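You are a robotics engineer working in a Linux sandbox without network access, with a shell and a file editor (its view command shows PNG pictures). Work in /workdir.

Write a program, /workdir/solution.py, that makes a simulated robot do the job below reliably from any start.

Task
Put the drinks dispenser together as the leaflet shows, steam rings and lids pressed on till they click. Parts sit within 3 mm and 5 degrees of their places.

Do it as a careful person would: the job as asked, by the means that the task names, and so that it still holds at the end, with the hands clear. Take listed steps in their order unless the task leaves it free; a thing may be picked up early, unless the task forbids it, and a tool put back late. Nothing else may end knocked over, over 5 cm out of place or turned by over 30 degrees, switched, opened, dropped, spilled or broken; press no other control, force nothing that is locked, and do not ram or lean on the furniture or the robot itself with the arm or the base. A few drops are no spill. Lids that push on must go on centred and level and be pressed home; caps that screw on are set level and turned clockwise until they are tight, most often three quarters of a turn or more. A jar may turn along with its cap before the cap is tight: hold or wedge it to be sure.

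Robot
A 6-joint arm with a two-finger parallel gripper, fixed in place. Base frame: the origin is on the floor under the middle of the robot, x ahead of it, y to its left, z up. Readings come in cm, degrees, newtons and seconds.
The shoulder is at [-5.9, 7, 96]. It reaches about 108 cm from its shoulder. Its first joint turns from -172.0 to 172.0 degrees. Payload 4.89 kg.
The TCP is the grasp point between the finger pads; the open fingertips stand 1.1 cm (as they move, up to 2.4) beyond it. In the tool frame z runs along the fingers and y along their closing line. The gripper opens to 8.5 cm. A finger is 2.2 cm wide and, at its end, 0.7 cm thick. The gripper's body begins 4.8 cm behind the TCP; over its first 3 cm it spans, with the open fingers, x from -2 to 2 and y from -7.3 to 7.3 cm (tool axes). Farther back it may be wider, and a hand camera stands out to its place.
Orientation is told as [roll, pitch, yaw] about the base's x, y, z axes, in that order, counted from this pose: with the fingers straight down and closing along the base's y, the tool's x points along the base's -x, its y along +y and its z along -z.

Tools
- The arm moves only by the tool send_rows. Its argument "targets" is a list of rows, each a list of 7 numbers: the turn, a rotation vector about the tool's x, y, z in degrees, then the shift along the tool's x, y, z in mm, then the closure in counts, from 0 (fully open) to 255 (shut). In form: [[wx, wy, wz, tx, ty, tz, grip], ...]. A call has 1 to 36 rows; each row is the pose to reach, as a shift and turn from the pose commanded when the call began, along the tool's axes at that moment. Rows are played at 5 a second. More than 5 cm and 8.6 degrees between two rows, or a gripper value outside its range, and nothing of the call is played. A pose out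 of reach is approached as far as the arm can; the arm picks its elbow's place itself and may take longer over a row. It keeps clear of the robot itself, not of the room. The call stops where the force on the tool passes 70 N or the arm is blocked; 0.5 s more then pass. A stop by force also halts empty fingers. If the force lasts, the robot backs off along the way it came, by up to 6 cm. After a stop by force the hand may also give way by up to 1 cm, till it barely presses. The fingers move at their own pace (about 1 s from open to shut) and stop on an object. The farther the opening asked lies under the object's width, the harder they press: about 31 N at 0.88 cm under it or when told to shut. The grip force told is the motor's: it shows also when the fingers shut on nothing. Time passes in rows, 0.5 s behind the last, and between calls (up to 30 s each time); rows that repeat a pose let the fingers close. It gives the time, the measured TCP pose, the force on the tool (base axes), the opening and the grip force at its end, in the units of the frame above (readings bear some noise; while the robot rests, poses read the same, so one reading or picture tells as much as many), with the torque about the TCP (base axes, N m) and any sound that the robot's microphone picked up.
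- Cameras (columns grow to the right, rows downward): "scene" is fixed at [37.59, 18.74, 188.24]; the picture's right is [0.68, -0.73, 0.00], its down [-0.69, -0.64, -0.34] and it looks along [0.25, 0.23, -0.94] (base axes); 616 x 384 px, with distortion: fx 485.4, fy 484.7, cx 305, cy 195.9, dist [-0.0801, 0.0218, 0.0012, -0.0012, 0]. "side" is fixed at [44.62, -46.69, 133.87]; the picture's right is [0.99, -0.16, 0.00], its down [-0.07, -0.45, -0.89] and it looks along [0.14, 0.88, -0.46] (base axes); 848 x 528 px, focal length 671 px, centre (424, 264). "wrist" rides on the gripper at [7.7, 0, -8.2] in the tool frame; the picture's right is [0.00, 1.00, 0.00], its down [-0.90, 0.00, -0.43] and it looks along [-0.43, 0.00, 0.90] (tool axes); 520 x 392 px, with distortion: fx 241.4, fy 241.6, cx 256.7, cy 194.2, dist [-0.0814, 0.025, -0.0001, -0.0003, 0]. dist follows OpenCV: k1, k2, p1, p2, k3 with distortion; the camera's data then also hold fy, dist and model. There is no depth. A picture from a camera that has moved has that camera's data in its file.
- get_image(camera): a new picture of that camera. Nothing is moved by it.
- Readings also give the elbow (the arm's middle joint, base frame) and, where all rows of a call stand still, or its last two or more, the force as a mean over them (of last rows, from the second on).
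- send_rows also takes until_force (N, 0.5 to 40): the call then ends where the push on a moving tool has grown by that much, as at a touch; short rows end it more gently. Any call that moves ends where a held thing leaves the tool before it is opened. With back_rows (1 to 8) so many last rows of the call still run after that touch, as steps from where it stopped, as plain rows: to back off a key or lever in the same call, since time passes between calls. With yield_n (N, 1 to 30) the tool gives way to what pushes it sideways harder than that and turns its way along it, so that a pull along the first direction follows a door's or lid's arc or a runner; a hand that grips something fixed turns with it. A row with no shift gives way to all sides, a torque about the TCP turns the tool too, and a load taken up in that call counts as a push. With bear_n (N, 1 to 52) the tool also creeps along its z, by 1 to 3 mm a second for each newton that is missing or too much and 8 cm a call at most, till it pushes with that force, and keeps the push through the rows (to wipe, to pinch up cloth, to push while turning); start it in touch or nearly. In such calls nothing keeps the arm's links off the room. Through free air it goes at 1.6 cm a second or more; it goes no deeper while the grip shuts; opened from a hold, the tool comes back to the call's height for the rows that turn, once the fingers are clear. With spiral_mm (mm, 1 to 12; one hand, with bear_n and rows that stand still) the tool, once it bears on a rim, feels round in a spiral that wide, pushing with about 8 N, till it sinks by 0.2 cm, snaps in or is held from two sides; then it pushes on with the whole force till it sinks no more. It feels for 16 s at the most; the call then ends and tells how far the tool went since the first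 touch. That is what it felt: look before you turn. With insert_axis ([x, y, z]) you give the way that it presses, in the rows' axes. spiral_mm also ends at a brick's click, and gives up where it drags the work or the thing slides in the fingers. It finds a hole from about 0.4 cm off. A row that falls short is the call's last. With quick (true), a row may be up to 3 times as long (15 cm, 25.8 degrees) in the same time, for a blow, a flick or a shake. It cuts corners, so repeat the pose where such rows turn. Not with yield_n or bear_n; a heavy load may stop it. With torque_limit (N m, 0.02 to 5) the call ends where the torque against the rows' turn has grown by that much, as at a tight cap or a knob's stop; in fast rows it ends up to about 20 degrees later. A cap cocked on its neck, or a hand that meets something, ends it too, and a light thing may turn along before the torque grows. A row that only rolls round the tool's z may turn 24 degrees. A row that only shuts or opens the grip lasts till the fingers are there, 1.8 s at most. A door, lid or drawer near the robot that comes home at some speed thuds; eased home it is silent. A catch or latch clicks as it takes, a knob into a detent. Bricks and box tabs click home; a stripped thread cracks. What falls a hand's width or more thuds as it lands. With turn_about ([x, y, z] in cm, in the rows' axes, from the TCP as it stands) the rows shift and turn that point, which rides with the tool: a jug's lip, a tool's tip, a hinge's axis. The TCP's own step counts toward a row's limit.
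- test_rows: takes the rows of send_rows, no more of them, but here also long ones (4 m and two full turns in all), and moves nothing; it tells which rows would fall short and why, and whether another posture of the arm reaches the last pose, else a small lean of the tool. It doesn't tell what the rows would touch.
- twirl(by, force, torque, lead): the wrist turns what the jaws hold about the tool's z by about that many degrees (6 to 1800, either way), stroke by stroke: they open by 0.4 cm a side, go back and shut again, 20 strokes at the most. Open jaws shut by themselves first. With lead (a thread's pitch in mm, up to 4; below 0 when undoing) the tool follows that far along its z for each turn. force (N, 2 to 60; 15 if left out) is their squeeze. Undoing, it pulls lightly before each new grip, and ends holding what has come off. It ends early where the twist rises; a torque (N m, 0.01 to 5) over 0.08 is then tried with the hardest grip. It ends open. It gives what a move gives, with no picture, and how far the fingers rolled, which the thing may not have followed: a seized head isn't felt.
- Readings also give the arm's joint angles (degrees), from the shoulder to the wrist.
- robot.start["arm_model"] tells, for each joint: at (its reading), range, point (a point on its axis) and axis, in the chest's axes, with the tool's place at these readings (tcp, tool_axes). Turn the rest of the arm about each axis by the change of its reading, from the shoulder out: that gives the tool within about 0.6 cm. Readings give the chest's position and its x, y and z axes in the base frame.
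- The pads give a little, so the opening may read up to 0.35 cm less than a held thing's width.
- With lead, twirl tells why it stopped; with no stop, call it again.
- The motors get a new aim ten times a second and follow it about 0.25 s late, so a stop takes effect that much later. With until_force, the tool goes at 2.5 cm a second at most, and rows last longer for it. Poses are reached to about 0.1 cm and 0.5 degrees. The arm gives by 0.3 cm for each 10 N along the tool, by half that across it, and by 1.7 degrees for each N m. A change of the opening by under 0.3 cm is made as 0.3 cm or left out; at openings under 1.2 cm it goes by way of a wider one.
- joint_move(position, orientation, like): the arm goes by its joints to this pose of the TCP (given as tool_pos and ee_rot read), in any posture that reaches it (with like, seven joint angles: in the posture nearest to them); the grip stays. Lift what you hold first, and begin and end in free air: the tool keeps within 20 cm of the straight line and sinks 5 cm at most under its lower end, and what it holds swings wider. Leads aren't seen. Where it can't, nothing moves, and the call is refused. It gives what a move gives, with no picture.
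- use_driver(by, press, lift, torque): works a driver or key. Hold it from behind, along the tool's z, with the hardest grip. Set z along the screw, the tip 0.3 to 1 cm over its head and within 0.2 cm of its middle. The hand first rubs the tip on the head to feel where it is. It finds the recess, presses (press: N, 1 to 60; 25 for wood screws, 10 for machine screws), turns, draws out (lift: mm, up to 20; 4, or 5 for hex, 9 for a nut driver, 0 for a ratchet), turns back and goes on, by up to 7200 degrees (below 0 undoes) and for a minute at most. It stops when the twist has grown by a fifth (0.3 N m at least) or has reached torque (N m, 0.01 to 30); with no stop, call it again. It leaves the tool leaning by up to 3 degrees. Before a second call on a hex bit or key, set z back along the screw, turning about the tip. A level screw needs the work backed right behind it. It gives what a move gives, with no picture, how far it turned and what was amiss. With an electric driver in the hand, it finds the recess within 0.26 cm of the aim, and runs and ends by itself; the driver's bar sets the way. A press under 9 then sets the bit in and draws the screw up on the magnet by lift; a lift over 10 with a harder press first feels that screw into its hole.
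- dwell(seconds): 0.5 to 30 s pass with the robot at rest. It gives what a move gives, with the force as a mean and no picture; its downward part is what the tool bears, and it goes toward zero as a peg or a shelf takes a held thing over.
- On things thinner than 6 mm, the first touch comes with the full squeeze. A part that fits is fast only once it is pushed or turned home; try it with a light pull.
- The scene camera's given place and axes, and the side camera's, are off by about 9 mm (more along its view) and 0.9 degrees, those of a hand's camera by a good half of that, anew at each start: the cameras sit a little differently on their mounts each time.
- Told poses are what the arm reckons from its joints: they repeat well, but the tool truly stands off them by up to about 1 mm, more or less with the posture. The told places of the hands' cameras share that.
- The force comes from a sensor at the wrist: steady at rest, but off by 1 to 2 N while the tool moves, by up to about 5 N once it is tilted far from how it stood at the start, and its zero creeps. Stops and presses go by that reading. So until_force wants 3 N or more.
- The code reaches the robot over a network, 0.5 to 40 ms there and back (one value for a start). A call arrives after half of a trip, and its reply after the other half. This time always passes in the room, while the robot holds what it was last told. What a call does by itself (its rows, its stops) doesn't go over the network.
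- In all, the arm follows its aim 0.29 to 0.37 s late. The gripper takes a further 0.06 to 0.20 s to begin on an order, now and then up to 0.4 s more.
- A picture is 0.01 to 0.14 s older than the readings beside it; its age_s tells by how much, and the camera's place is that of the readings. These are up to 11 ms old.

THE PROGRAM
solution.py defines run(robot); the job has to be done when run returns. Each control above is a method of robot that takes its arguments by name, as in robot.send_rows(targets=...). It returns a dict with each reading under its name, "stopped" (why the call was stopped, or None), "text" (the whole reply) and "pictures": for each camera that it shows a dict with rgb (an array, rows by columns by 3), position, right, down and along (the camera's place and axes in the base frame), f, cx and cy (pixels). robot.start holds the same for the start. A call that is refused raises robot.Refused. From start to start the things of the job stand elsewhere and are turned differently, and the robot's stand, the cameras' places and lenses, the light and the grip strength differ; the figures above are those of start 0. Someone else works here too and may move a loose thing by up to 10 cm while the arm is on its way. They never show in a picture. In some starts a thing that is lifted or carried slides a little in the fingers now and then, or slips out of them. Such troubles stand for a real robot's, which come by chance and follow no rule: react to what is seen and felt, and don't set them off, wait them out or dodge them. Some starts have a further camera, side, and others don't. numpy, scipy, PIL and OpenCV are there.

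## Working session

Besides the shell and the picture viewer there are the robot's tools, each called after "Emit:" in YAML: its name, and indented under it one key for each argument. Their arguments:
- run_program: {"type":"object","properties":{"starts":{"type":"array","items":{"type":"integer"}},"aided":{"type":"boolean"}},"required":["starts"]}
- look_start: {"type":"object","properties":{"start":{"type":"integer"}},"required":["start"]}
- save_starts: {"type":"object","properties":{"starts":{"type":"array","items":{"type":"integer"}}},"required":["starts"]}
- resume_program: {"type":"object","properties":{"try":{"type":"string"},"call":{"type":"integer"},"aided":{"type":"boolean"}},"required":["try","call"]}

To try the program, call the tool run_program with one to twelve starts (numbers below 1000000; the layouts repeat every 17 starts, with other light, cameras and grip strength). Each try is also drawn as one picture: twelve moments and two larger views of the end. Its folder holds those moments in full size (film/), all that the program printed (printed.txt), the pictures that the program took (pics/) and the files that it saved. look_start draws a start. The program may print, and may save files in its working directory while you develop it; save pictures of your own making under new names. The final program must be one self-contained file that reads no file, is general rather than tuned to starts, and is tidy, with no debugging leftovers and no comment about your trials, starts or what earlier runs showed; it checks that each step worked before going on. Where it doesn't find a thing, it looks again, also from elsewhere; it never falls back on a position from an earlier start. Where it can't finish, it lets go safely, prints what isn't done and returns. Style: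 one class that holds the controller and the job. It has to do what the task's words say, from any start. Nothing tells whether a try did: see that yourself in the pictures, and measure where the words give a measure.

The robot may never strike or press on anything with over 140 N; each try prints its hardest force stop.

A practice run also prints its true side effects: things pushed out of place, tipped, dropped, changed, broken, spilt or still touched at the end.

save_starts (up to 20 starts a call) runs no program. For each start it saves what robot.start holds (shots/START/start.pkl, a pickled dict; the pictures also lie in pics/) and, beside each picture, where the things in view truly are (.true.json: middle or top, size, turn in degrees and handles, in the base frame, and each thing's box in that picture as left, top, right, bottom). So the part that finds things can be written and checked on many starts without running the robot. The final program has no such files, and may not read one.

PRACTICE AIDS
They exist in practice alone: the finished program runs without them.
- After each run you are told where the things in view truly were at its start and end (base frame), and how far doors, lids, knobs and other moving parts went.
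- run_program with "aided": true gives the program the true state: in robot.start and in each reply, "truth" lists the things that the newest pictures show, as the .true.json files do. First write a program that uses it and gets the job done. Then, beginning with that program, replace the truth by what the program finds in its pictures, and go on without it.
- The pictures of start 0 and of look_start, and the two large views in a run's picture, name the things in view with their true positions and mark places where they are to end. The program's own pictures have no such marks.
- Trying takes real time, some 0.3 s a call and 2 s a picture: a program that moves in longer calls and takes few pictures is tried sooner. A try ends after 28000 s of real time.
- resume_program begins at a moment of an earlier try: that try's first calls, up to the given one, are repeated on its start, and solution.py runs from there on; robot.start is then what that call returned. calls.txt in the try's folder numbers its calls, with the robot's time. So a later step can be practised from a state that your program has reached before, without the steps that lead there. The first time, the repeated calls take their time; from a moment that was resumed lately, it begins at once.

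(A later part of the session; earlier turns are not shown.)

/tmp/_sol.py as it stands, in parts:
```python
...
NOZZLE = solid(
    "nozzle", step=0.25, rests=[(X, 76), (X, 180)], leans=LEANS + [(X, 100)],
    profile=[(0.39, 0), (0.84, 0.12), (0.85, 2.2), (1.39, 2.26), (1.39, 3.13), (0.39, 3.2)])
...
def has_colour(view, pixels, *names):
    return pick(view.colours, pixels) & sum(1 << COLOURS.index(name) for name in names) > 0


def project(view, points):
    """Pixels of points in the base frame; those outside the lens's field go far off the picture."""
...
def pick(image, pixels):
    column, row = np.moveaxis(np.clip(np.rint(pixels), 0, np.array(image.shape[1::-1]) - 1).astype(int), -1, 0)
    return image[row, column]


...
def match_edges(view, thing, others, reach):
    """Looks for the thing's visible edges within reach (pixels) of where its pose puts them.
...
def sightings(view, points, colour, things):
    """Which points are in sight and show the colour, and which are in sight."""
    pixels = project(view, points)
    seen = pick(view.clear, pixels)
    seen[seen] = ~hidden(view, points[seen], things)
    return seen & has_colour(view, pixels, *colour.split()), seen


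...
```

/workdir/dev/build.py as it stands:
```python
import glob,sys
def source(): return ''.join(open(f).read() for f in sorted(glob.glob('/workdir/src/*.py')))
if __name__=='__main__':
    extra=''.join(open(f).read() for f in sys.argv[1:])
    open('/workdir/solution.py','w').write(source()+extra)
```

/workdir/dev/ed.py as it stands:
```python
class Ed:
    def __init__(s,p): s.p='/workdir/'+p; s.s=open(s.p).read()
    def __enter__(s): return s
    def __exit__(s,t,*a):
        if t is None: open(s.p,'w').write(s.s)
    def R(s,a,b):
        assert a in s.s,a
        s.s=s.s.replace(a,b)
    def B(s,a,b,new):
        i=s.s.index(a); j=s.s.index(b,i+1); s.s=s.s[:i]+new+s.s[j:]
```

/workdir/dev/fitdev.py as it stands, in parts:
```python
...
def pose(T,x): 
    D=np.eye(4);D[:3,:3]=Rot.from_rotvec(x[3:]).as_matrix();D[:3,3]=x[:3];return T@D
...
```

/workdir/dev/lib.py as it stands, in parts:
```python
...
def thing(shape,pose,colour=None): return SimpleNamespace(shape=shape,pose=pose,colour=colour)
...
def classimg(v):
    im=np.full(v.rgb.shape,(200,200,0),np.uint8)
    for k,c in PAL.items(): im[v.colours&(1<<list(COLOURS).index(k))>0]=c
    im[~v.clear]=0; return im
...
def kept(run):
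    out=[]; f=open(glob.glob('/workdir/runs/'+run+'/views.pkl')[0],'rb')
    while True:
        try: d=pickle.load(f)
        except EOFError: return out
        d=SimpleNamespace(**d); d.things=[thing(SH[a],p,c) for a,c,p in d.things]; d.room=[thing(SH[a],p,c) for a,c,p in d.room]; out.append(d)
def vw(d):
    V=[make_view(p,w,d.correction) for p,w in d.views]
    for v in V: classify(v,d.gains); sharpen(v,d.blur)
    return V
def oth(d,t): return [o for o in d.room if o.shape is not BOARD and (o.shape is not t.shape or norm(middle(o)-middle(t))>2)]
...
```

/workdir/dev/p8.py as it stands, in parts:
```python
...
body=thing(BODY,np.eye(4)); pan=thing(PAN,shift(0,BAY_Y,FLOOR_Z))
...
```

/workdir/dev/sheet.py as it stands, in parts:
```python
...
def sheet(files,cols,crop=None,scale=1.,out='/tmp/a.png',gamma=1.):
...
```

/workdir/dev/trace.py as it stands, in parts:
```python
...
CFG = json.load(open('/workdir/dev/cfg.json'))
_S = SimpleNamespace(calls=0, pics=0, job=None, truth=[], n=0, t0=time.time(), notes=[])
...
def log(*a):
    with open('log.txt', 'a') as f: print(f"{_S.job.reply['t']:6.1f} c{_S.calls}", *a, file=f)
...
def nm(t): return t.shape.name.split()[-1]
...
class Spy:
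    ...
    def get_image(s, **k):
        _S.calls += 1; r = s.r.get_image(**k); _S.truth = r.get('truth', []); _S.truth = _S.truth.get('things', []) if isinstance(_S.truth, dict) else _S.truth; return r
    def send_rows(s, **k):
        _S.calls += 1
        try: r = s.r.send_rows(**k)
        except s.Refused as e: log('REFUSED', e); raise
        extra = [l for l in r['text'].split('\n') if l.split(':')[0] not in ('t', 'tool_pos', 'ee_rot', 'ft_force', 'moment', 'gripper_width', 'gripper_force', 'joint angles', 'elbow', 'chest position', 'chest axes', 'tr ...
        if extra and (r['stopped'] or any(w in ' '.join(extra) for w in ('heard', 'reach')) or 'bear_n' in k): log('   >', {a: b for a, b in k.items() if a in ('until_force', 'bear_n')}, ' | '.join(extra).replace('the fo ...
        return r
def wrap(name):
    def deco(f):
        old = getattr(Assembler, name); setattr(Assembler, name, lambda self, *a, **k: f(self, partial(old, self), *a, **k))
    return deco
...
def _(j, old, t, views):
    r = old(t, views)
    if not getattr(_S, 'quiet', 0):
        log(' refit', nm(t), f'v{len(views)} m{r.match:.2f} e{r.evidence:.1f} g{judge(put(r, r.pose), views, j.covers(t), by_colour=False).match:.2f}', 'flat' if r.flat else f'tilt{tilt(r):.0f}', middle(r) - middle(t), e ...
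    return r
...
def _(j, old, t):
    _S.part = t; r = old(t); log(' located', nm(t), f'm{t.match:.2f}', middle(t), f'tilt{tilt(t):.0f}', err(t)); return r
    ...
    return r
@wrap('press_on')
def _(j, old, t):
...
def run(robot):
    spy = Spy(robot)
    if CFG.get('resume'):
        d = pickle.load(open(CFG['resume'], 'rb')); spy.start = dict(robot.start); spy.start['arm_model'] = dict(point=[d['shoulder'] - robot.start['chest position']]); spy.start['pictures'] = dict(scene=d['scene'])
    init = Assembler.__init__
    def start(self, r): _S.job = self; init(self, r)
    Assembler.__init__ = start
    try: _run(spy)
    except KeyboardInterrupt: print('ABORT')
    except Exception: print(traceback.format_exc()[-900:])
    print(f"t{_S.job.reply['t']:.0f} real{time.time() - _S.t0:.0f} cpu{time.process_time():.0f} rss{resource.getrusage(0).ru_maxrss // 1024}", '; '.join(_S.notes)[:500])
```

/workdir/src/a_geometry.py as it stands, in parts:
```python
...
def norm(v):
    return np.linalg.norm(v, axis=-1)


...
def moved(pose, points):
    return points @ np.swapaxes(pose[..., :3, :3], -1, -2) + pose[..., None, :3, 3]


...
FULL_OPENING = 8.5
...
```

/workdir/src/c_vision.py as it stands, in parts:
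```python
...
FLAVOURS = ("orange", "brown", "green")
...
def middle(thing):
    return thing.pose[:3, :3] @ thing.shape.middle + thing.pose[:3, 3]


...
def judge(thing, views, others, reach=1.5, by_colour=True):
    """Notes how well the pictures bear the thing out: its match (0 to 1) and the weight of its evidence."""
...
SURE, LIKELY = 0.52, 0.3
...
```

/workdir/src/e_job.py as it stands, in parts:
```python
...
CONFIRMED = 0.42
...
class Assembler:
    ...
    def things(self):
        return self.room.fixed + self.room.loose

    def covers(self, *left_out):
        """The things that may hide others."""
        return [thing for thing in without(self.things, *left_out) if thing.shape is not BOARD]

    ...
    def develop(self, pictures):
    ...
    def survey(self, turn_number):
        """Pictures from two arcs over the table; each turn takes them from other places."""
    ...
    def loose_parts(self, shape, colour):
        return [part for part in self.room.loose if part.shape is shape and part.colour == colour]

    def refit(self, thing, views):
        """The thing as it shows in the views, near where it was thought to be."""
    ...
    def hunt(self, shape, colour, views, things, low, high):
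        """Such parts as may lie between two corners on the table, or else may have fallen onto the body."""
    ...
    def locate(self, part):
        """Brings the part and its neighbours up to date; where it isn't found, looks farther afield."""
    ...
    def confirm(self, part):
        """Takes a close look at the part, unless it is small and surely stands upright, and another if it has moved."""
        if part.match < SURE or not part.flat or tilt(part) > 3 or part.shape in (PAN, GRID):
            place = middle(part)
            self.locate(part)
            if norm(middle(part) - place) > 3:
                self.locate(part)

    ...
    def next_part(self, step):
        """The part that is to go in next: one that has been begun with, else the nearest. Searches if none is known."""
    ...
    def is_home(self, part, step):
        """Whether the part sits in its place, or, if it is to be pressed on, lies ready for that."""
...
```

```bash
cd /workdir; sed -n 330,500p src/c_vision.py; cat dev/lib.py
```

```text
    darker = np.float32(votes(views, grid, "board", things) - votes(views, grid, "table", things))
    turns, boards = turn(Z, np.arange(0, 180, 2)), []
    masks = [(abs(moved(inverse(turned), around)[..., :2]) < BOARD.bounds[1, :2]).all(-1) for turned in turns]
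    sums = np.array([cv2.filter2D(darker, -1, np.float32(mask / mask.sum()), borderType=cv2.BORDER_CONSTANT) for mask in masks])
    while len(boards) < 2 and sums.max() > 0.25:
        yaw, *cell = np.unravel_index(sums.argmax(), sums.shape)
        place = grid[tuple(cell)]
        board = SimpleNamespace(shape=BOARD, colour="board", pose=shift(place - Z) @ turns[yaw])
        boards.append(fit(board, views, things, springs((0.3, 0.3, 0.005, 0.03, 0.03, 1)), (4, 3, 2, 1.5)))
        sums[:, norm(grid - place) < 27] = 0
    return boards


def best_views(views, place, things, count):
    """The nearest views with a free sight of the place."""
    around = place + lattice((-2, -2, 0), (2, 2, 0), 1)
    worth = [sightings(view, around, "grey", things)[1].mean() / norm(view.pose[:3, 3] - place) for view in views]
    return [views[i] for i in np.argsort(worth)[::-1][:count] if worth[i] > 0]


def blobs(shape, colour, views, things, table, grid):
    """Places on the grid where a thing of this colour and size may be, the likeliest first."""
    inside = (inset(table, grid) > 0) & (norm(grid[..., :2]) < 112 + shape.radius / 2)
    share = np.zeros(inside.shape)
    for thing in things:
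        if thing.shape is LEAFLET:
            inside[inside] = distance(LEAFLET, moved(inverse(thing.pose), grid[inside])) > 2.5
    share[inside] = votes(views, grid[inside], colour, things, table)
    size = np.ptp(shape.bounds, axis=0)[:2].min() / norm(grid[0, 1] - grid[0, 0])
    share = ndimage.gaussian_filter(share, 0.22 * size)
    peaks = (share == ndimage.maximum_filter(share, int(0.7 * size))) & (share > 0.15)
    return grid[peaks][np.argsort(-share[peaks])]


def coverage(shape, poses, moves, screens):
    """For each pose and move, how much of the colour the shape's outline covers on the screens, less the rest."""
    merit = np.zeros((len(poses), len(moves)))
    centre = poses[0, :3, :3] @ shape.middle + poses[0, :3, 3]
    for screen in screens:
        def cast(points):
            local = (points - screen.eye) @ screen.axes.T
            return local[..., :2] / local[..., 2:] * screen.scale

        half = int(1.2 * shape.radius / screen.step) + 2
        pieces = [np.int32(8 * (cast(moved(poses, piece)) - cast(centre) + half)) for piece in shape.pieces]
        for i in range(len(poses)):
            mask = np.zeros((2 * half + 1,) * 2, np.float32)
            for piece in pieces:
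                cv2.fillConvexPoly(mask, cv2.convexHull(piece[i]), 1, shift=3)
            sums = cv2.matchTemplate(screen.weights, mask, cv2.TM_CCORR)
            merit[i] += pick(sums, cast(centre + moves) + len(sums) // 2)
    return merit


def stances(shape, colour, views, things, table, place, level):
    """The poses near the place whose outlines cover the colour best: upright first, then the likeliest others."""
    step, play = 0.7 * shape.step, 0.5 * shape.radius + 0.8
    half = int((1.2 * shape.radius + 1.6 * play) / step) + 4
    screens = []
    for view in views:
        eye, ahead = view.pose[:3, 3], unit(place - view.pose[:3, 3])
        right = unit(np.cross(view.pose[:3, 1], ahead))
        axes = np.array([right, np.cross(ahead, right), ahead])
        rays = place - eye + step * lattice((-half, -half), (half, half), 1)[:, ::-1] @ axes[:2]
        yes, no = testimony(view, eye + rays * (eye[2] - place[2]) / np.maximum(-rays[:, 2:], 1), colour, things, table)
        screens.append(SimpleNamespace(eye=eye, axes=axes, step=step, scale=norm(place - eye) / step,
                                       weights=np.float32(yes - 0.8 * no).reshape(2 * half + 1, -1)))

    def best(tip):
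        centre = np.array([*place[:2], level - moved(tip, shape.rim - shape.middle)[:, 2].min()])
        for yaws, span, gap in ((np.arange(0, 360, 15), play, 1.5 * step), (np.arange(-10, 11, 2), 4 * step, step)):
            turned = turn(Z, yaws) @ tip
            moves = lattice((-span, -span, 0), (span, span, 0), gap)
            merit = coverage(shape, shift(centre) @ turned @ shift(-shape.middle), moves, screens)
            yaw, move = np.unravel_index(merit.argmax(), merit.shape)
            tip, centre = turned[yaw], centre + moves[move]
        return merit.max(), shift(centre) @ tip @ shift(-shape.middle)

    yield best(shape.tips[0])
    yield from sorted(map(best, shape.tips[1:]), key=lambda found: -found[0])[:3]


def tilt(thing):
    return angle_between(thing.pose[:3, 2], Z)


def aligned(pose, axis, towards):
    """The pose, turned about its origin by the least that brings an axis (base frame) to a new direction."""
    return frame(turn(unit(np.cross(axis, towards)), angle_between(axis, towards))[:3, :3] @ pose[:3, :3], pose[:3, 3])


def lowest(thing):
    return moved(thing.pose, thing.shape.rim)[:, 2].min()


def settle(thing, views, others, table):
    """Prefers the thing at rest on the table or a board, where the pictures allow that, and doubts it sunk into them."""
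    shape, up = thing.shape, thing.pose[2, :3]
    rests = np.array(shape.rests)[:, 2, :3]
    if shape.round:
        rests = np.column_stack([norm(rests[:, :2])[:, None] * unit(up[:2]), rests[:, 2]])
    rest = rests[np.argmax(rests @ up)]
    thing = judge(thing, views, others)
    thing.flat = False
    if max(table.level - lowest(thing), overlap(thing, table.boards)) > 0.3:
        thing.evidence = min(thing.evidence, 0.6 * thing.evidence)
    flat = put(thing, aligned(thing.pose @ shift(shape.middle), thing.pose[:3, :3] @ rest, Z) @ shift(-shape.middle))
    drop = support(table, middle(flat)[None])[0] - lowest(flat)
    if angle_between(rest, up) > 14 or abs(drop) > 0.7:
        return thing
    flat = fit(put(flat, shift(drop * Z) @ flat.pose), views, others, springs((1, 1, 0.005, 0.03, 0.03, 10)), (3, 2, 1.5, 1.5))
    flat = judge(flat, views, others)
    flat.flat = True
    flat.evidence *= 1.5 if shape is PAN else 1.3 if rest[2] > 0.99 else 1.15
    return max(flat, thing, key=lambda t: t.evidence)


def overlap(thing, others, margin=0.0):
    """How deep the thing, grown by the margin, reaches into the others."""
    skin = moved(thing.pose, thing.shape.skin)
    return max([0] + [margin + 1.5 * (t.shape is LEAFLET) - distance(t.shape, moved(inverse(t.pose), skin)).min() for t in others
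                      if norm(middle(t) - middle(thing)) < t.shape.radius + thing.shape.radius + margin])


def recognise(shape, colour, views, things, table, place, level):
    """The thing that best explains the pictures near the place."""
    views = best_views(views, place, things, 6 if shape.radius < 12 else 12)
    best = SimpleNamespace(shape=shape, colour=colour, pose=shift(place - shape.middle), match=0, evidence=-99, flat=False,
                           step=None, clicked=False)
    near = [t for t in things if any(in_front(view, best, [t]) for view in views)]
    reaches = [20, 16, 12] * (shape is LEAFLET) + [max(1, 1.6 * shape.step) * r for r in (4, 3)] + [3, 2, 2, 1.5]
    for merit, pose in stances(shape, colour, views, near, table, place, level) if views else ():
        for change in shape.alike if merit > 0 else ():
            thing = fit(put(best, pose @ change), views, near, springs((1, 1, 0.6, 8, 8, 20)), reaches)
            best = max(best, settle(thing, views, near, table), key=lambda t: t.evidence)
        if best.match > SURE + 0.08:
            break
    return best


def search(shape, colour, views, things, table, low, high, count, level=None):
    """Up to so many such things between two corners, the best first: on the table and its boards, or at a level."""
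    grid, height = sheet_of(low, high, 0, 1.5 * shape.step), moved(shape.tips[0], shape.middle[None])[0, 2]
    grid[..., 2] = height + (support(table, grid) if level is None else level)
    found = []
    for place in blobs(shape, colour, views, things, table, grid)[:count + 10]:
        sure = [t for t in found if t.match > SURE]
        if len(sure) >= count:
            break
        if all(norm(middle(t) - place) > 0.7 * shape.radius for t in sure):
            found.append(recognise(shape, colour, views, things + sure, table, place, place[2] - height))
    kept = []
    for thing in sorted(found, key=lambda t: -t.evidence):
        apart = all(norm(middle(t) - middle(thing)) > 0.9 * shape.radius for t in kept)
        if thing.match > LIKELY and apart and overlap(thing, things) < 0.5:
            kept.append(thing)
    return kept[:count]


def find_holders(views, boards, things):
    """The three holders for the nozzles, on whichever end of a board shows them."""
    rows = [[SimpleNamespace(shape=HOLDER, colour="table board", pose=board.pose @ turn(Z, yaw) @ shift(place))
             for place in HOLDER_PLACES] for board in boards for yaw in (0, 180)]
    for row in rows:
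        for i, holder in enumerate(row):
            near = best_views(views, middle(holder), things, 5) or views[:1]
            row[i] = judge(fit(holder, near, things, springs((0.3, 0.3, 0.02, 0.1, 0.1, 1)), (3, 2, 1.5)), near, things)
    best = max(rows, key=lambda row: sum(holder.match for holder in row), default=[])
    return best if sum(holder.match for holder in best) > 1.1 else []
import build,pickle,glob,json,time,sys
open('/tmp/_sol.py','w').write(build.source())
exec(compile(build.source(),'/tmp/_sol.py','exec'))
from sheet import sheet
np.set_printoptions(precision=2,suppress=True,linewidth=170)
def data(n): return pickle.load(open(glob.glob(f'/workdir/runs/01[01]_start{n}/data.pkl')[0],'rb'))
def truth(n): return json.load(open(f'/workdir/shots/{n}/pics/000_scene.true.json'))['things']
def thing(shape,pose,colour=None): return SimpleNamespace(shape=shape,pose=pose,colour=colour)
def draw(view,things,others=[],size=None,gamma=.75,margin=12,scale=1):
    pts=[]
    for t in things:
        e=outline(t.shape,moved(inverse(t.pose),view.pose[None,:3,3])[0]); P=moved(t.pose,e[:,0]); u=project(view,P)
        k=pick(view.clear,u)&~hidden(view,P,things+others); pts.append(u[k])
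    u=np.concatenate(pts+[np.zeros((0,2))]); im=view.rgb[:,:,::-1].astype(np.uint8).copy()
    if size and len(u):
        lo,hi=u.min(0),u.max(0); ce=(lo+hi)/2; s=size/((hi-lo).max()+margin); A=np.array([[s,0,size/2-s*ce[0]],[0,s,size/2-s*ce[1]]]); wh=(size,size)
    elif size: return np.zeros((size,size,3),np.uint8)
    else: A=np.array([[scale,0,0],[0,scale,0.]]); wh=(int(520*scale),int(392*scale))
    im=cv2.warpAffine(im,A,wh,flags=cv2.INTER_CUBIC); im=(255*(im/255.)**gamma).astype(np.uint8)
    for p in u@A[:,:2].T+A[:,2]: cv2.circle(im,tuple((p*16).astype(int).tolist()),13,(255,0,255),-1,cv2.LINE_AA,4)
    return im
def pp(T): return np.r_[T[:3,3],Rotation.from_matrix(T[:3,:3]).as_euler('xyz',degrees=True)].round(2)
PAL=dict(table=(150,220,220),board=(60,120,150),grey=(90,90,90),white=(255,255,255),blue=(255,80,0),brown=(140,0,140),red=(0,0,255),orange=(0,150,255),green=(0,200,0))
def classimg(v):
    im=np.full(v.rgb.shape,(200,200,0),np.uint8)
    for k,c in PAL.items(): im[v.colours&(1<<list(COLOURS).index(k))>0]=c
    im[~v.clear]=0; return im
SH={s.name:s for s in (BODY,PAN,GRID,NOZZLE,FUNNEL,RING,CANISTER,STIRRER,LID,LEAFLET,BOARD,HOLDER)}
def kept(run):
    out=[]; f=open(glob.glob('/workdir/runs/'+run+'/views.pkl')[0],'rb')
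    while True:
        try: d=pickle.load(f)
        except EOFError: return out
        d=SimpleNamespace(**d); d.things=[thing(SH[a],p,c) for a,c,p in d.things]; d.room=[thing(SH[a],p,c) for a,c,p in d.room]; out.append(d)
def vw(d):
    V=[make_view(p,w,d.correction) for p,w in d.views]
    for v in V: classify(v,d.gains); sharpen(v,d.blur)
    return V
def oth(d,t): return [o for o in d.room if o.shape is not BOARD and (o.shape is not t.shape or norm(middle(o)-middle(t))>2)]
_mv=make_view
def make_view(p,w,c):
    v=_mv(p,w,c); v.rgb=np.asarray(p['rgb'],np.float32); return v
def state(run,i):
    d=pickle.load(open(glob.glob(f'/workdir/runs/{run}/state{i}.pkl')[0],'rb')); g=lambda x: SimpleNamespace(**{**x,'shape':SH[x['shape']]})
    R=SimpleNamespace(fixed=[g(x) for x in d['fixed']],loose=[g(x) for x in d['loose']],table=d['table'],shoulder=d['shoulder']); R.body=R.fixed[0]; R.table.boards=[t for t in R.fixed if t.shape is BOARD]; R.flavours=d['flavours']
    return R
def topmap(R,extra=[],out='/tmp/a.png',sc=6):
    im=np.full((int(170*sc),int(150*sc),3),255,np.uint8); f=lambda p: np.int32(np.stack([(p[...,0]+20)*sc,(125-p[...,1])*sc],-1))
    g=lattice((-20,-45,0),(130,125,0),1); k=inset(R.table,g)>0
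    for p in f(g[k]): cv2.circle(im,tuple(p.tolist()),4,(200,235,245),-1)
    for r in (40,60,80,100): cv2.circle(im,tuple(f(R.shoulder).tolist()),r*sc,(180,180,180),1)
    for t,c in [(t,(0,0,0)) for t in R.fixed]+[(t,(255,0,0)) for t in R.loose]+[(t,(0,0,255)) for t in extra]:
        for p in f(moved(t.pose,t.shape.edges[:,0])): cv2.circle(im,tuple(p.tolist()),1,c,-1)
    cv2.imwrite(out,im)
def pics(run,first,count,i=0):
    d=glob.glob(f'/workdir/runs/{run}')[0]; s=pickle.load(open(d+f'/state{i}.pkl','rb')); out=[]
    for f in sorted(glob.glob(d+'/pics/*wrist.png'),key=lambda p:int(p.split('/')[-1].split('_')[0]))[1+first:1+first+count]:
        p=json.load(open(f[:-3]+'json')); p['rgb']=cv2.imread(f)[:,:,::-1]; v=make_view(p,8.5,s['correction']); classify(v,s['gains']); sharpen(v,s['blur']); out.append(v)
    return out
```

```bash
cd /workdir/dev; cat > w1.py <<'E'
from lib import *
K=kept('027_start50')
for d in K:
    if d.things[0].shape is NOZZLE and d.n in (14,15,24,25,26):
        v=vw(d)[0]; t=d.things[0]
        P,N,O,W=match_edges(v,t,oth(d,t),1.5); u=project(v,P)+O[:,None]*N
        a,b=[has_colour(v,u+s*N,'red') for s in (-2,2)]
        f=a!=b; q=np.exp(-(O/.9)**2)
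        print(d.n,d.tag,len(W),'flip',f.mean().round(2),'w flip',W[f].mean().round(2),'w rest',W[~f].mean().round(2),'m',((W*q).sum()/(len(W)+10)).round(2),'boost',((np.maximum(W,f)*q).sum()/(len(W)+10)).round(2), 'light',np.median(norm(pick(v.light,u))).round(3), sightings(v,moved(t.pose,t.shape.skin),'red',[t])[0].sum(), sightings(v,moved(t.pose,t.shape.skin),'red',[t])[1].sum())
        if d.n==24: x,y=u.mean(0).astype(int); sheet([np.uint8(255*(v.rgb[:,:,::-1]/255)**.6),classimg(v)],2,crop=(x-60,y-60,x+60,y+60),scale=5)
E
python w1.py
```

```text
14 refit 106 flip 0.67 w flip 0.84 w rest 0.6 m 0.65 boost 0.73 light 0.023 61 99
15 hold 85 flip 0.53 w flip 0.51 w rest 0.28 m 0.23 boost 0.43 light 0.019 56 98
24 refit 142 flip 0.45 w flip 0.85 w rest 0.42 m 0.42 boost 0.45 light 0.015 52 105
25 hold 115 flip 0.3 w flip 0.82 w rest 0.37 m 0.31 boost 0.34 light 0.02 18 95
26 refit 111 flip 0.72 w flip 0.85 w rest 0.84 m 0.56 boost 0.65 light 0.128 65 110
```

View /tmp/a.png

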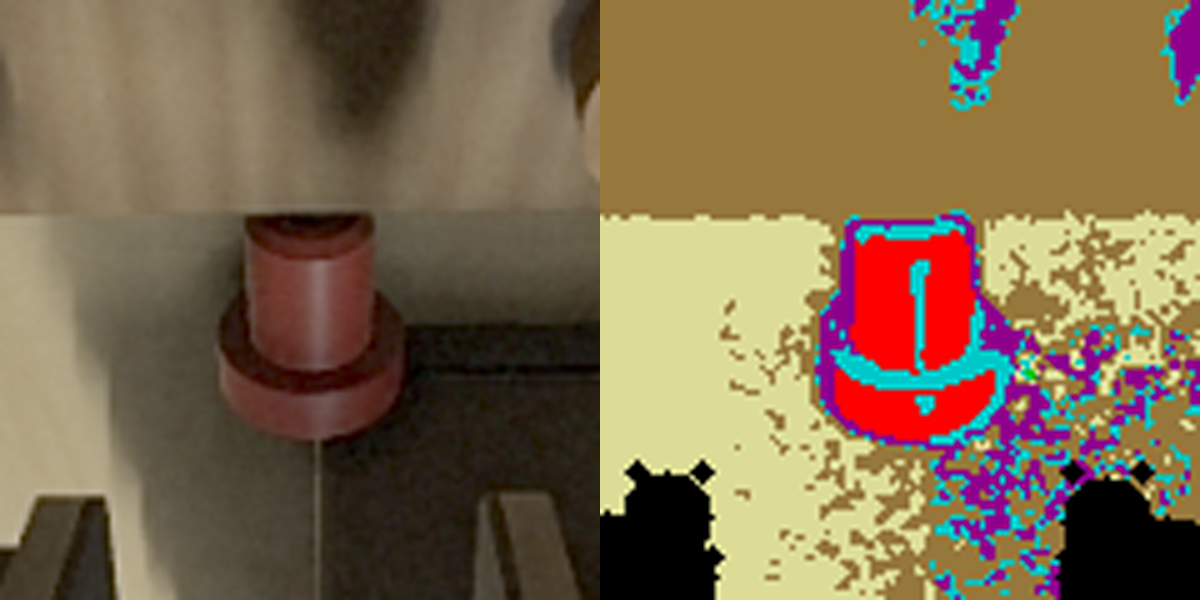

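```bash
cd /workdir/dev; python - <<'E'
from ed import Ed
with Ed('src/c_vision.py') as e:
    e.R("SURE, LIKELY = 0.52, 0.3", "SURE, CONFIRMED, LIKELY, FAINT = 0.52, 0.42, 0.3, 0.22")
    e.R("if thing.match > LIKELY and apart and", "if thing.match > FAINT and apart and")
with Ed('src/e_job.py') as e:
    e.R("CONFIRMED = 0.42\n", "")
    e.R("        self.opening, self.held, self.flavours = FULL_OPENING, None, FLAVOURS\n", "        self.opening, self.held, self.fallen, self.flavours = FULL_OPENING, None, None, FLAVOURS\n")
    e.R('''                part, self.held = self.held, None
                part.pose, part.flat, part.match = self.pose @ part.in_hand, False, 0
''','''                part = self.fallen = self.held
                self.held, part.pose, part.flat, part.match = None, self.pose @ part.in_hand, False, 0
''')
    e.R('''    def locate(self, part):
        """Brings the part and its neighbours up to date; where it isn't found, looks farther afield."""''','''    def locate(self, part, least=CONFIRMED - 0.06):
        """Brings the part and its neighbours up to date; where it isn't found, looks farther afield."""''')
    e.R("        if seen.match < CONFIRMED - 0.06:\n", "        if seen.match < least:\n")
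    e.R('''    # ------------------------------------------------------------ handling
''','''    def find_fallen(self):
        """Looks where a loose part that has slipped out has come to lie."""
        part, self.fallen = self.fallen, None
        if any(part is other for other in self.room.loose):
            self.locate(part)

    # ------------------------------------------------------------ handling
''')
    e.R('''            seen, part.match = judge(self.refit(part, views), views, self.covers(part), by_colour=False), 0
            if seen.match < LIKELY or norm''','''            seen = judge(self.refit(part, views), views, self.covers(part), by_colour=False)
            least, part.match = np.clip(0.7 * part.match, FAINT, LIKELY), 0
            if seen.match < least or norm''')
    e.B("    def next_part(self, step):", "    def is_home(", '''    def next_part(self, step):
        """The part that is to go in next, checked by sight: one that has been begun with, else the nearest.

        If none is known, searches the whole table and follows up the best find, even a faint one.
        """
        room, known, found = self.room, self.loose_parts(step.shape, step.colour), []
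        if known:
            home = (room.body.pose @ step.home)[:3, 3]
            part = min(known, key=lambda part: norm(middle(part) - home) - 100 * (part.step is step))
            self.confirm(part)
            return part
        for turn_number in range(3):
            if all(part.match < CONFIRMED for part in found):
                found += self.hunt(step.shape, step.colour, self.develop(self.survey(turn_number)), self.covers(),
                                   room.table.low, room.table.high)
        if not found:
            raise LookupError("the part is nowhere to be seen")
        part = max(found, key=lambda part: part.match)
        room.loose.append(part)
        self.locate(part, FAINT)
        return part

''')
    e.R('''        room, part = self.room, self.next_part(step)
        self.confirm(part)
''','''        room, part = self.room, self.next_part(step)
''')
    e.R("[self.free_hand, self.look_over]:", "[self.free_hand, self.look_over, self.find_fallen]:")
with Ed('dev/trace.py') as e:
    e.R("def _(j, old, t):\n    _S.part = t; r = old(t);", "def _(j, old, t, *a):\n    _S.part = t; r = old(t, *a);")
    e.R("    r = old(steps, lift); log('body in reach', r); return r", "    try: r = old(steps, lift)\n    except RuntimeError as e: log('!!', e); _S.notes.append(f'body:{e}'); raise\n    log('body in reach', r); return r")
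E
cd ..; grep -n "def next_part" -A28 src/e_job.py | tail -8; cat src/a_geometry.py | sed -n 1,60p
```

```text
601-
602-    def is_home(self, part, step):
603-        """Whether the part sits in its place, or, if it is to be pressed on, lies ready for that."""
604-        off = inverse(self.room.body.pose @ step.home) @ part.pose
605-        swing = angle_between(off[:3, 2], Z)
606-        if not part.shape.round:
607-            swing = max(swing, angle_between(off[:3, 0], part.shape.spins[:, :3, 0]).min())
608-        apart = moved(off, part.shape.middle[None])[0] - part.shape.middle
"""Assembles the drinks dispenser in the leaflet's order.

Lengths are in cm, poses are 4 x 4 matrices in the robot's base frame. Every thing has a small solid model.
The models are fitted to the edges in the wrist camera's pictures, and they also serve to choose grips and paths
that touch nothing.
"""
from collections import namedtuple
from contextlib import suppress
from functools import partial
from itertools import islice, permutations, product
from types import SimpleNamespace

import cv2
import numpy as np
from scipy import ndimage
from scipy.spatial import ConvexHull
from scipy.spatial.transform import Rotation

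X, Y, Z = np.eye(3)


# ---------------------------------------------------------------- poses

def norm(v):
    return np.linalg.norm(v, axis=-1)


def unit(v):
    return v / np.maximum(norm(v), 1e-9)[..., None]


def frame(rotation=np.eye(3), place=(0, 0, 0)):
    rotation, place = np.asarray(rotation, float), np.asarray(place, float)
    pose = np.zeros(np.broadcast_shapes(rotation.shape[:-2], place.shape[:-1]) + (4, 4))
    pose[..., :3, :3], pose[..., :3, 3], pose[..., 3, 3] = rotation, place, 1
    return pose


def shift(*place):
    return frame(place=place[0] if len(place) == 1 else place)


def turn(axis, degrees):
    return frame(Rotation.from_rotvec(np.multiply.outer(np.radians(degrees), axis)).as_matrix())


def twist(step):
    """The pose for a shift (first three) and a rotation vector (last three)."""
    return frame(Rotation.from_rotvec(step[3:]).as_matrix(), step[:3])


def untwist(pose):
    return np.concatenate([pose[..., :3, 3], Rotation.from_matrix(pose[..., :3, :3]).as_rotvec()], -1)


def inverse(pose):
    back = np.swapaxes(pose[..., :3, :3], -1, -2)
    return frame(back, -(back @ pose[..., :3, 3:])[..., 0])
```

```bash
cd /workdir; for f in $(grep -l "left the tool" runs/02[2-7]_*/log.txt); do echo "== $f"; grep -B3 -A14 "left the tool" $f | grep -E "grasp|left the|located|width" | cut -c1-130; done 2>/dev/null | head -90
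```

```text
== runs/022_start1/log.txt
 996.4 c508 grasp lid brown final=True cost0.7 w1.0 lean10 phi10 st54
1009.1 c515  width 0.99
1011.0 c517    > {} heard: thud | stopped in row 9: the held thing left the tool [0.3 0.8 0.9]
1042.7 c534  located lid m0.65 [30.46 53.72 75.35] tilt0 
1042.7 c534 grasp lid brown final=True cost1.0 w1.0 lean10 phi10 st48
1057.7 c540  width 0.99
== runs/022_start5/log.txt
1002.4 c502    > {} stopped in row 2: the held thing left the tool [-0.8  0.1 -0.5]
== runs/023_start16/log.txt
 293.3 c138  width 2.73
 295.0 c140    > {} heard: thud | stopped in row 25: the held thing left the tool [-0.3 -1.1  0.8]
 332.2 c157  located nozzle m0.39 [53.06 65.39 76.19] tilt76 true[-0.06 -0.09  0.01]
 332.2 c157 grasp canister brown final=False cost0.1 w5.4 lean0 phi0 st71
 350.9 c163  width 5.39
== runs/023_start4/log.txt
1122.1 c573    > {} stopped in row 7: the held thing left the tool [ 0.7 -0.2  0.4]
1133.5 c577  located lid m0.71 [41.05 60.64 76.42] tilt1 
1133.5 c577 grasp lid brown final=True cost0.4 w1.0 lean1 phi0 st59
1146.9 c583  width 1.0
== runs/023_start6/log.txt
 572.4 c279 grasp ring blue final=True cost2.4 w5.2 lean0 phi0 st48
 587.7 c285  width 5.08
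 589.6 c287    > {} stopped in row 5: the held thing left the tool [-0.2 -0.4 -0.7]
 620.5 c304  located ring m0.75 [62.38 19.2  75.16] tilt1 true[0.02 0.   0.54]
 620.5 c304 grasp ring blue final=True cost3.7 w5.2 lean1 phi0 st48
 633.3 c309  width 5.2
== runs/024_start15/log.txt
 111.7 c53 grasp body grey final=0 cost0.0 w6.36 lean10 phi10 st73
 123.9 c59  width 6.33
 123.9 c60    > {} stopped in row 13: the held thing left the tool [ 1.5  0.2 -0.5]
 146.2 c75 grasp body grey final=0 cost0.0 w6.36 lean10 phi10 st73
 189.7 c99 grasp body grey final=0 cost0.0 w6.36 lean10 phi10 st73
== runs/024_start8/log.txt
 326.6 c158  width 2.72
 326.6 c159    > {} stopped in row 5: the held thing left the tool [-0.5  0.5 -1.4]
 360.9 c180  located nozzle m0.69 [87.83 19.19 76.59] tilt0 true[-0.03  0.01  0.01]
 367.3 c184  located nozzle m0.60 [87.83 19.18 76.59] tilt0 true[-0.03  0.02  0.01]
 367.3 c184 grasp nozzle red final=True cost0.6 w2.8 lean0 phi0 st73
1129.9 c589  width 1.0
1129.9 c590    > {} stopped in row 6: the held thing left the tool [-1.4 -0.6  0. ]
== runs/027_start39/log.txt
 527.2 c262 grasp ring blue final=True cost2.4 w5.2 lean0 phi0 st43
 539.7 c268  width 5.15
 541.4 c270    > {} heard: thud | stopped in row 11: the held thing left the tool [-0.1 -0.2  0.2]
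 577.9 c291  located ring m0.73 [62.18 14.22 75.67] tilt0 
 585.0 c295  located ring m0.59 [62.13 14.2  75.66] tilt0 
 585.0 c295 grasp ring blue final=True cost2.4 w5.2 lean0 phi0 st47
 910.5 c468 grasp lid orange final=True cost0.4 w1.0 lean0 phi0 st41
 921.2 c474  width 0.99
 922.8 c476    > {} heard: thud | stopped in row 7: the held thing left the tool [-0.5 -0.6  0.6]
== runs/027_start40/log.txt
 115.0 c53 grasp body grey final=0 cost0.0 w6.36 lean0 phi0 st64
 128.1 c60  width 6.32
 132.2 c63    > {} stopped in row 6: the held thing left the tool [0.  0.3 0.2]
 150.4 c72  located pan m0.66 [85.39 33.81 75.64] tilt0 true[ 0.01 -0.01  0.06]
 150.4 c72 grasp canister orange final=False cost0.1 w5.4 lean0 phi0 st75
 168.2 c79  width 5.4
== runs/027_start41/log.txt
 727.6 c359 grasp canister green final=True cost2.1 w5.4 lean30 phi30 st75
 741.1 c366  width 5.4
 743.0 c368    > {} stopped in row 6: the held thing left the tool [-0.1  0.3  2. ]
 777.2 c389  located canister m0.72 [35.36 84.5  78.21] tilt0 true[-0.06  0.1   0.09]
== runs/027_start43/log.txt
  52.4 c38 grasp body grey final=0 cost0.0 w6.36 lean0 phi0 st65
  93.8 c44  width 6.32
  96.3 c46    > {} stopped in row 6: the held thing left the tool [ 0.1  0.3 -0.3]
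 105.4 c51 grasp body grey final=0 cost0.0 w6.36 lean0 phi0 st65
 120.7 c58  width 6.32
 144.9 c72  located pan m0.70 [87.92 37.8  75.68] tilt0 true[-0.02 -0.1   0.02]
 144.9 c72 grasp canister orange final=False cost1.0 w5.4 lean0 phi0 st74
== runs/027_start49/log.txt
  52.1 c38 grasp lid brown final=False cost0.6 w1.0 lean0 phi0 st59
  97.3 c44  width 1.01
  99.2 c46    > {} stopped in row 8: the held thing left the tool [ 0.5 -0.1  0.4]
 109.7 c51 grasp body grey final=0 cost0.0 w6.36 lean10 phi10 st73
 124.7 c58  width 6.33
 159.6 c73  located pan m0.64 [92.53 40.95 75.73] tilt0 true[-0.03 -0.05 -0.03]
 159.6 c73 grasp pan grey final=True cost6.5 w3.5 lean45 phi45 st67
```

```bash
cd /workdir/dev; python - <<'E'
from ed import Ed
with Ed('dev/trace.py') as e:
    e.R('''        _S.calls += 1
        try: r = s.r.send_rows(**k)
''','''        _S.calls += 1
        if getattr(_S, 'drop', None) is not None and _S.job.held and len(k['targets']) > 6:
            n = min(_S.drop, len(k['targets']) - 3); _S.drop = None; rows = [list(x) for x in k['targets'][:n + 3]]
            for x in rows[n:]: x[6] = max(x[6] - 70, 0)
            r = s.r.send_rows(targets=rows); log('DROP', nm(_S.job.held), n, r['tool_pos'], 'thud' in r['text']); r['text'] += ' left the tool'; r['stopped'] = 'x'; _S.notes.append('D'); return r
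        try: r = s.r.send_rows(**k)
''')
    e.R("@wrap('press_on')", '''@wrap('fetch')
def _(j, old, t, way=None):
    r = old(t, way); _S.rng = getattr(_S, 'rng', None) or np.random.default_rng(int(abs(j.room.body.pose[0, 3]) * 1000))
    if _S.rng.random() < CFG.get('drop', 0) and _S.notes.count('D') < 7: _S.drop = int(_S.rng.integers(0, 8))
    return r
@wrap('press_on')''')
    e.R("'; '.join(_S.notes)[:500]", "'; '.join(n for n in _S.notes if n != 'D').replace('the part ', '')[:400]")
E
cd ..; echo '{"stop":20,"errors":30,"keep":1,"verbose":0,"drop":0.25}' > dev/cfg.json; python dev/build.py dev/trace.py; python -c "import ast;ast.parse(open('solution.py').read())"; rm -rf runs/01[2-9]_* runs/02[01]_*
```

```text
(no output)
```

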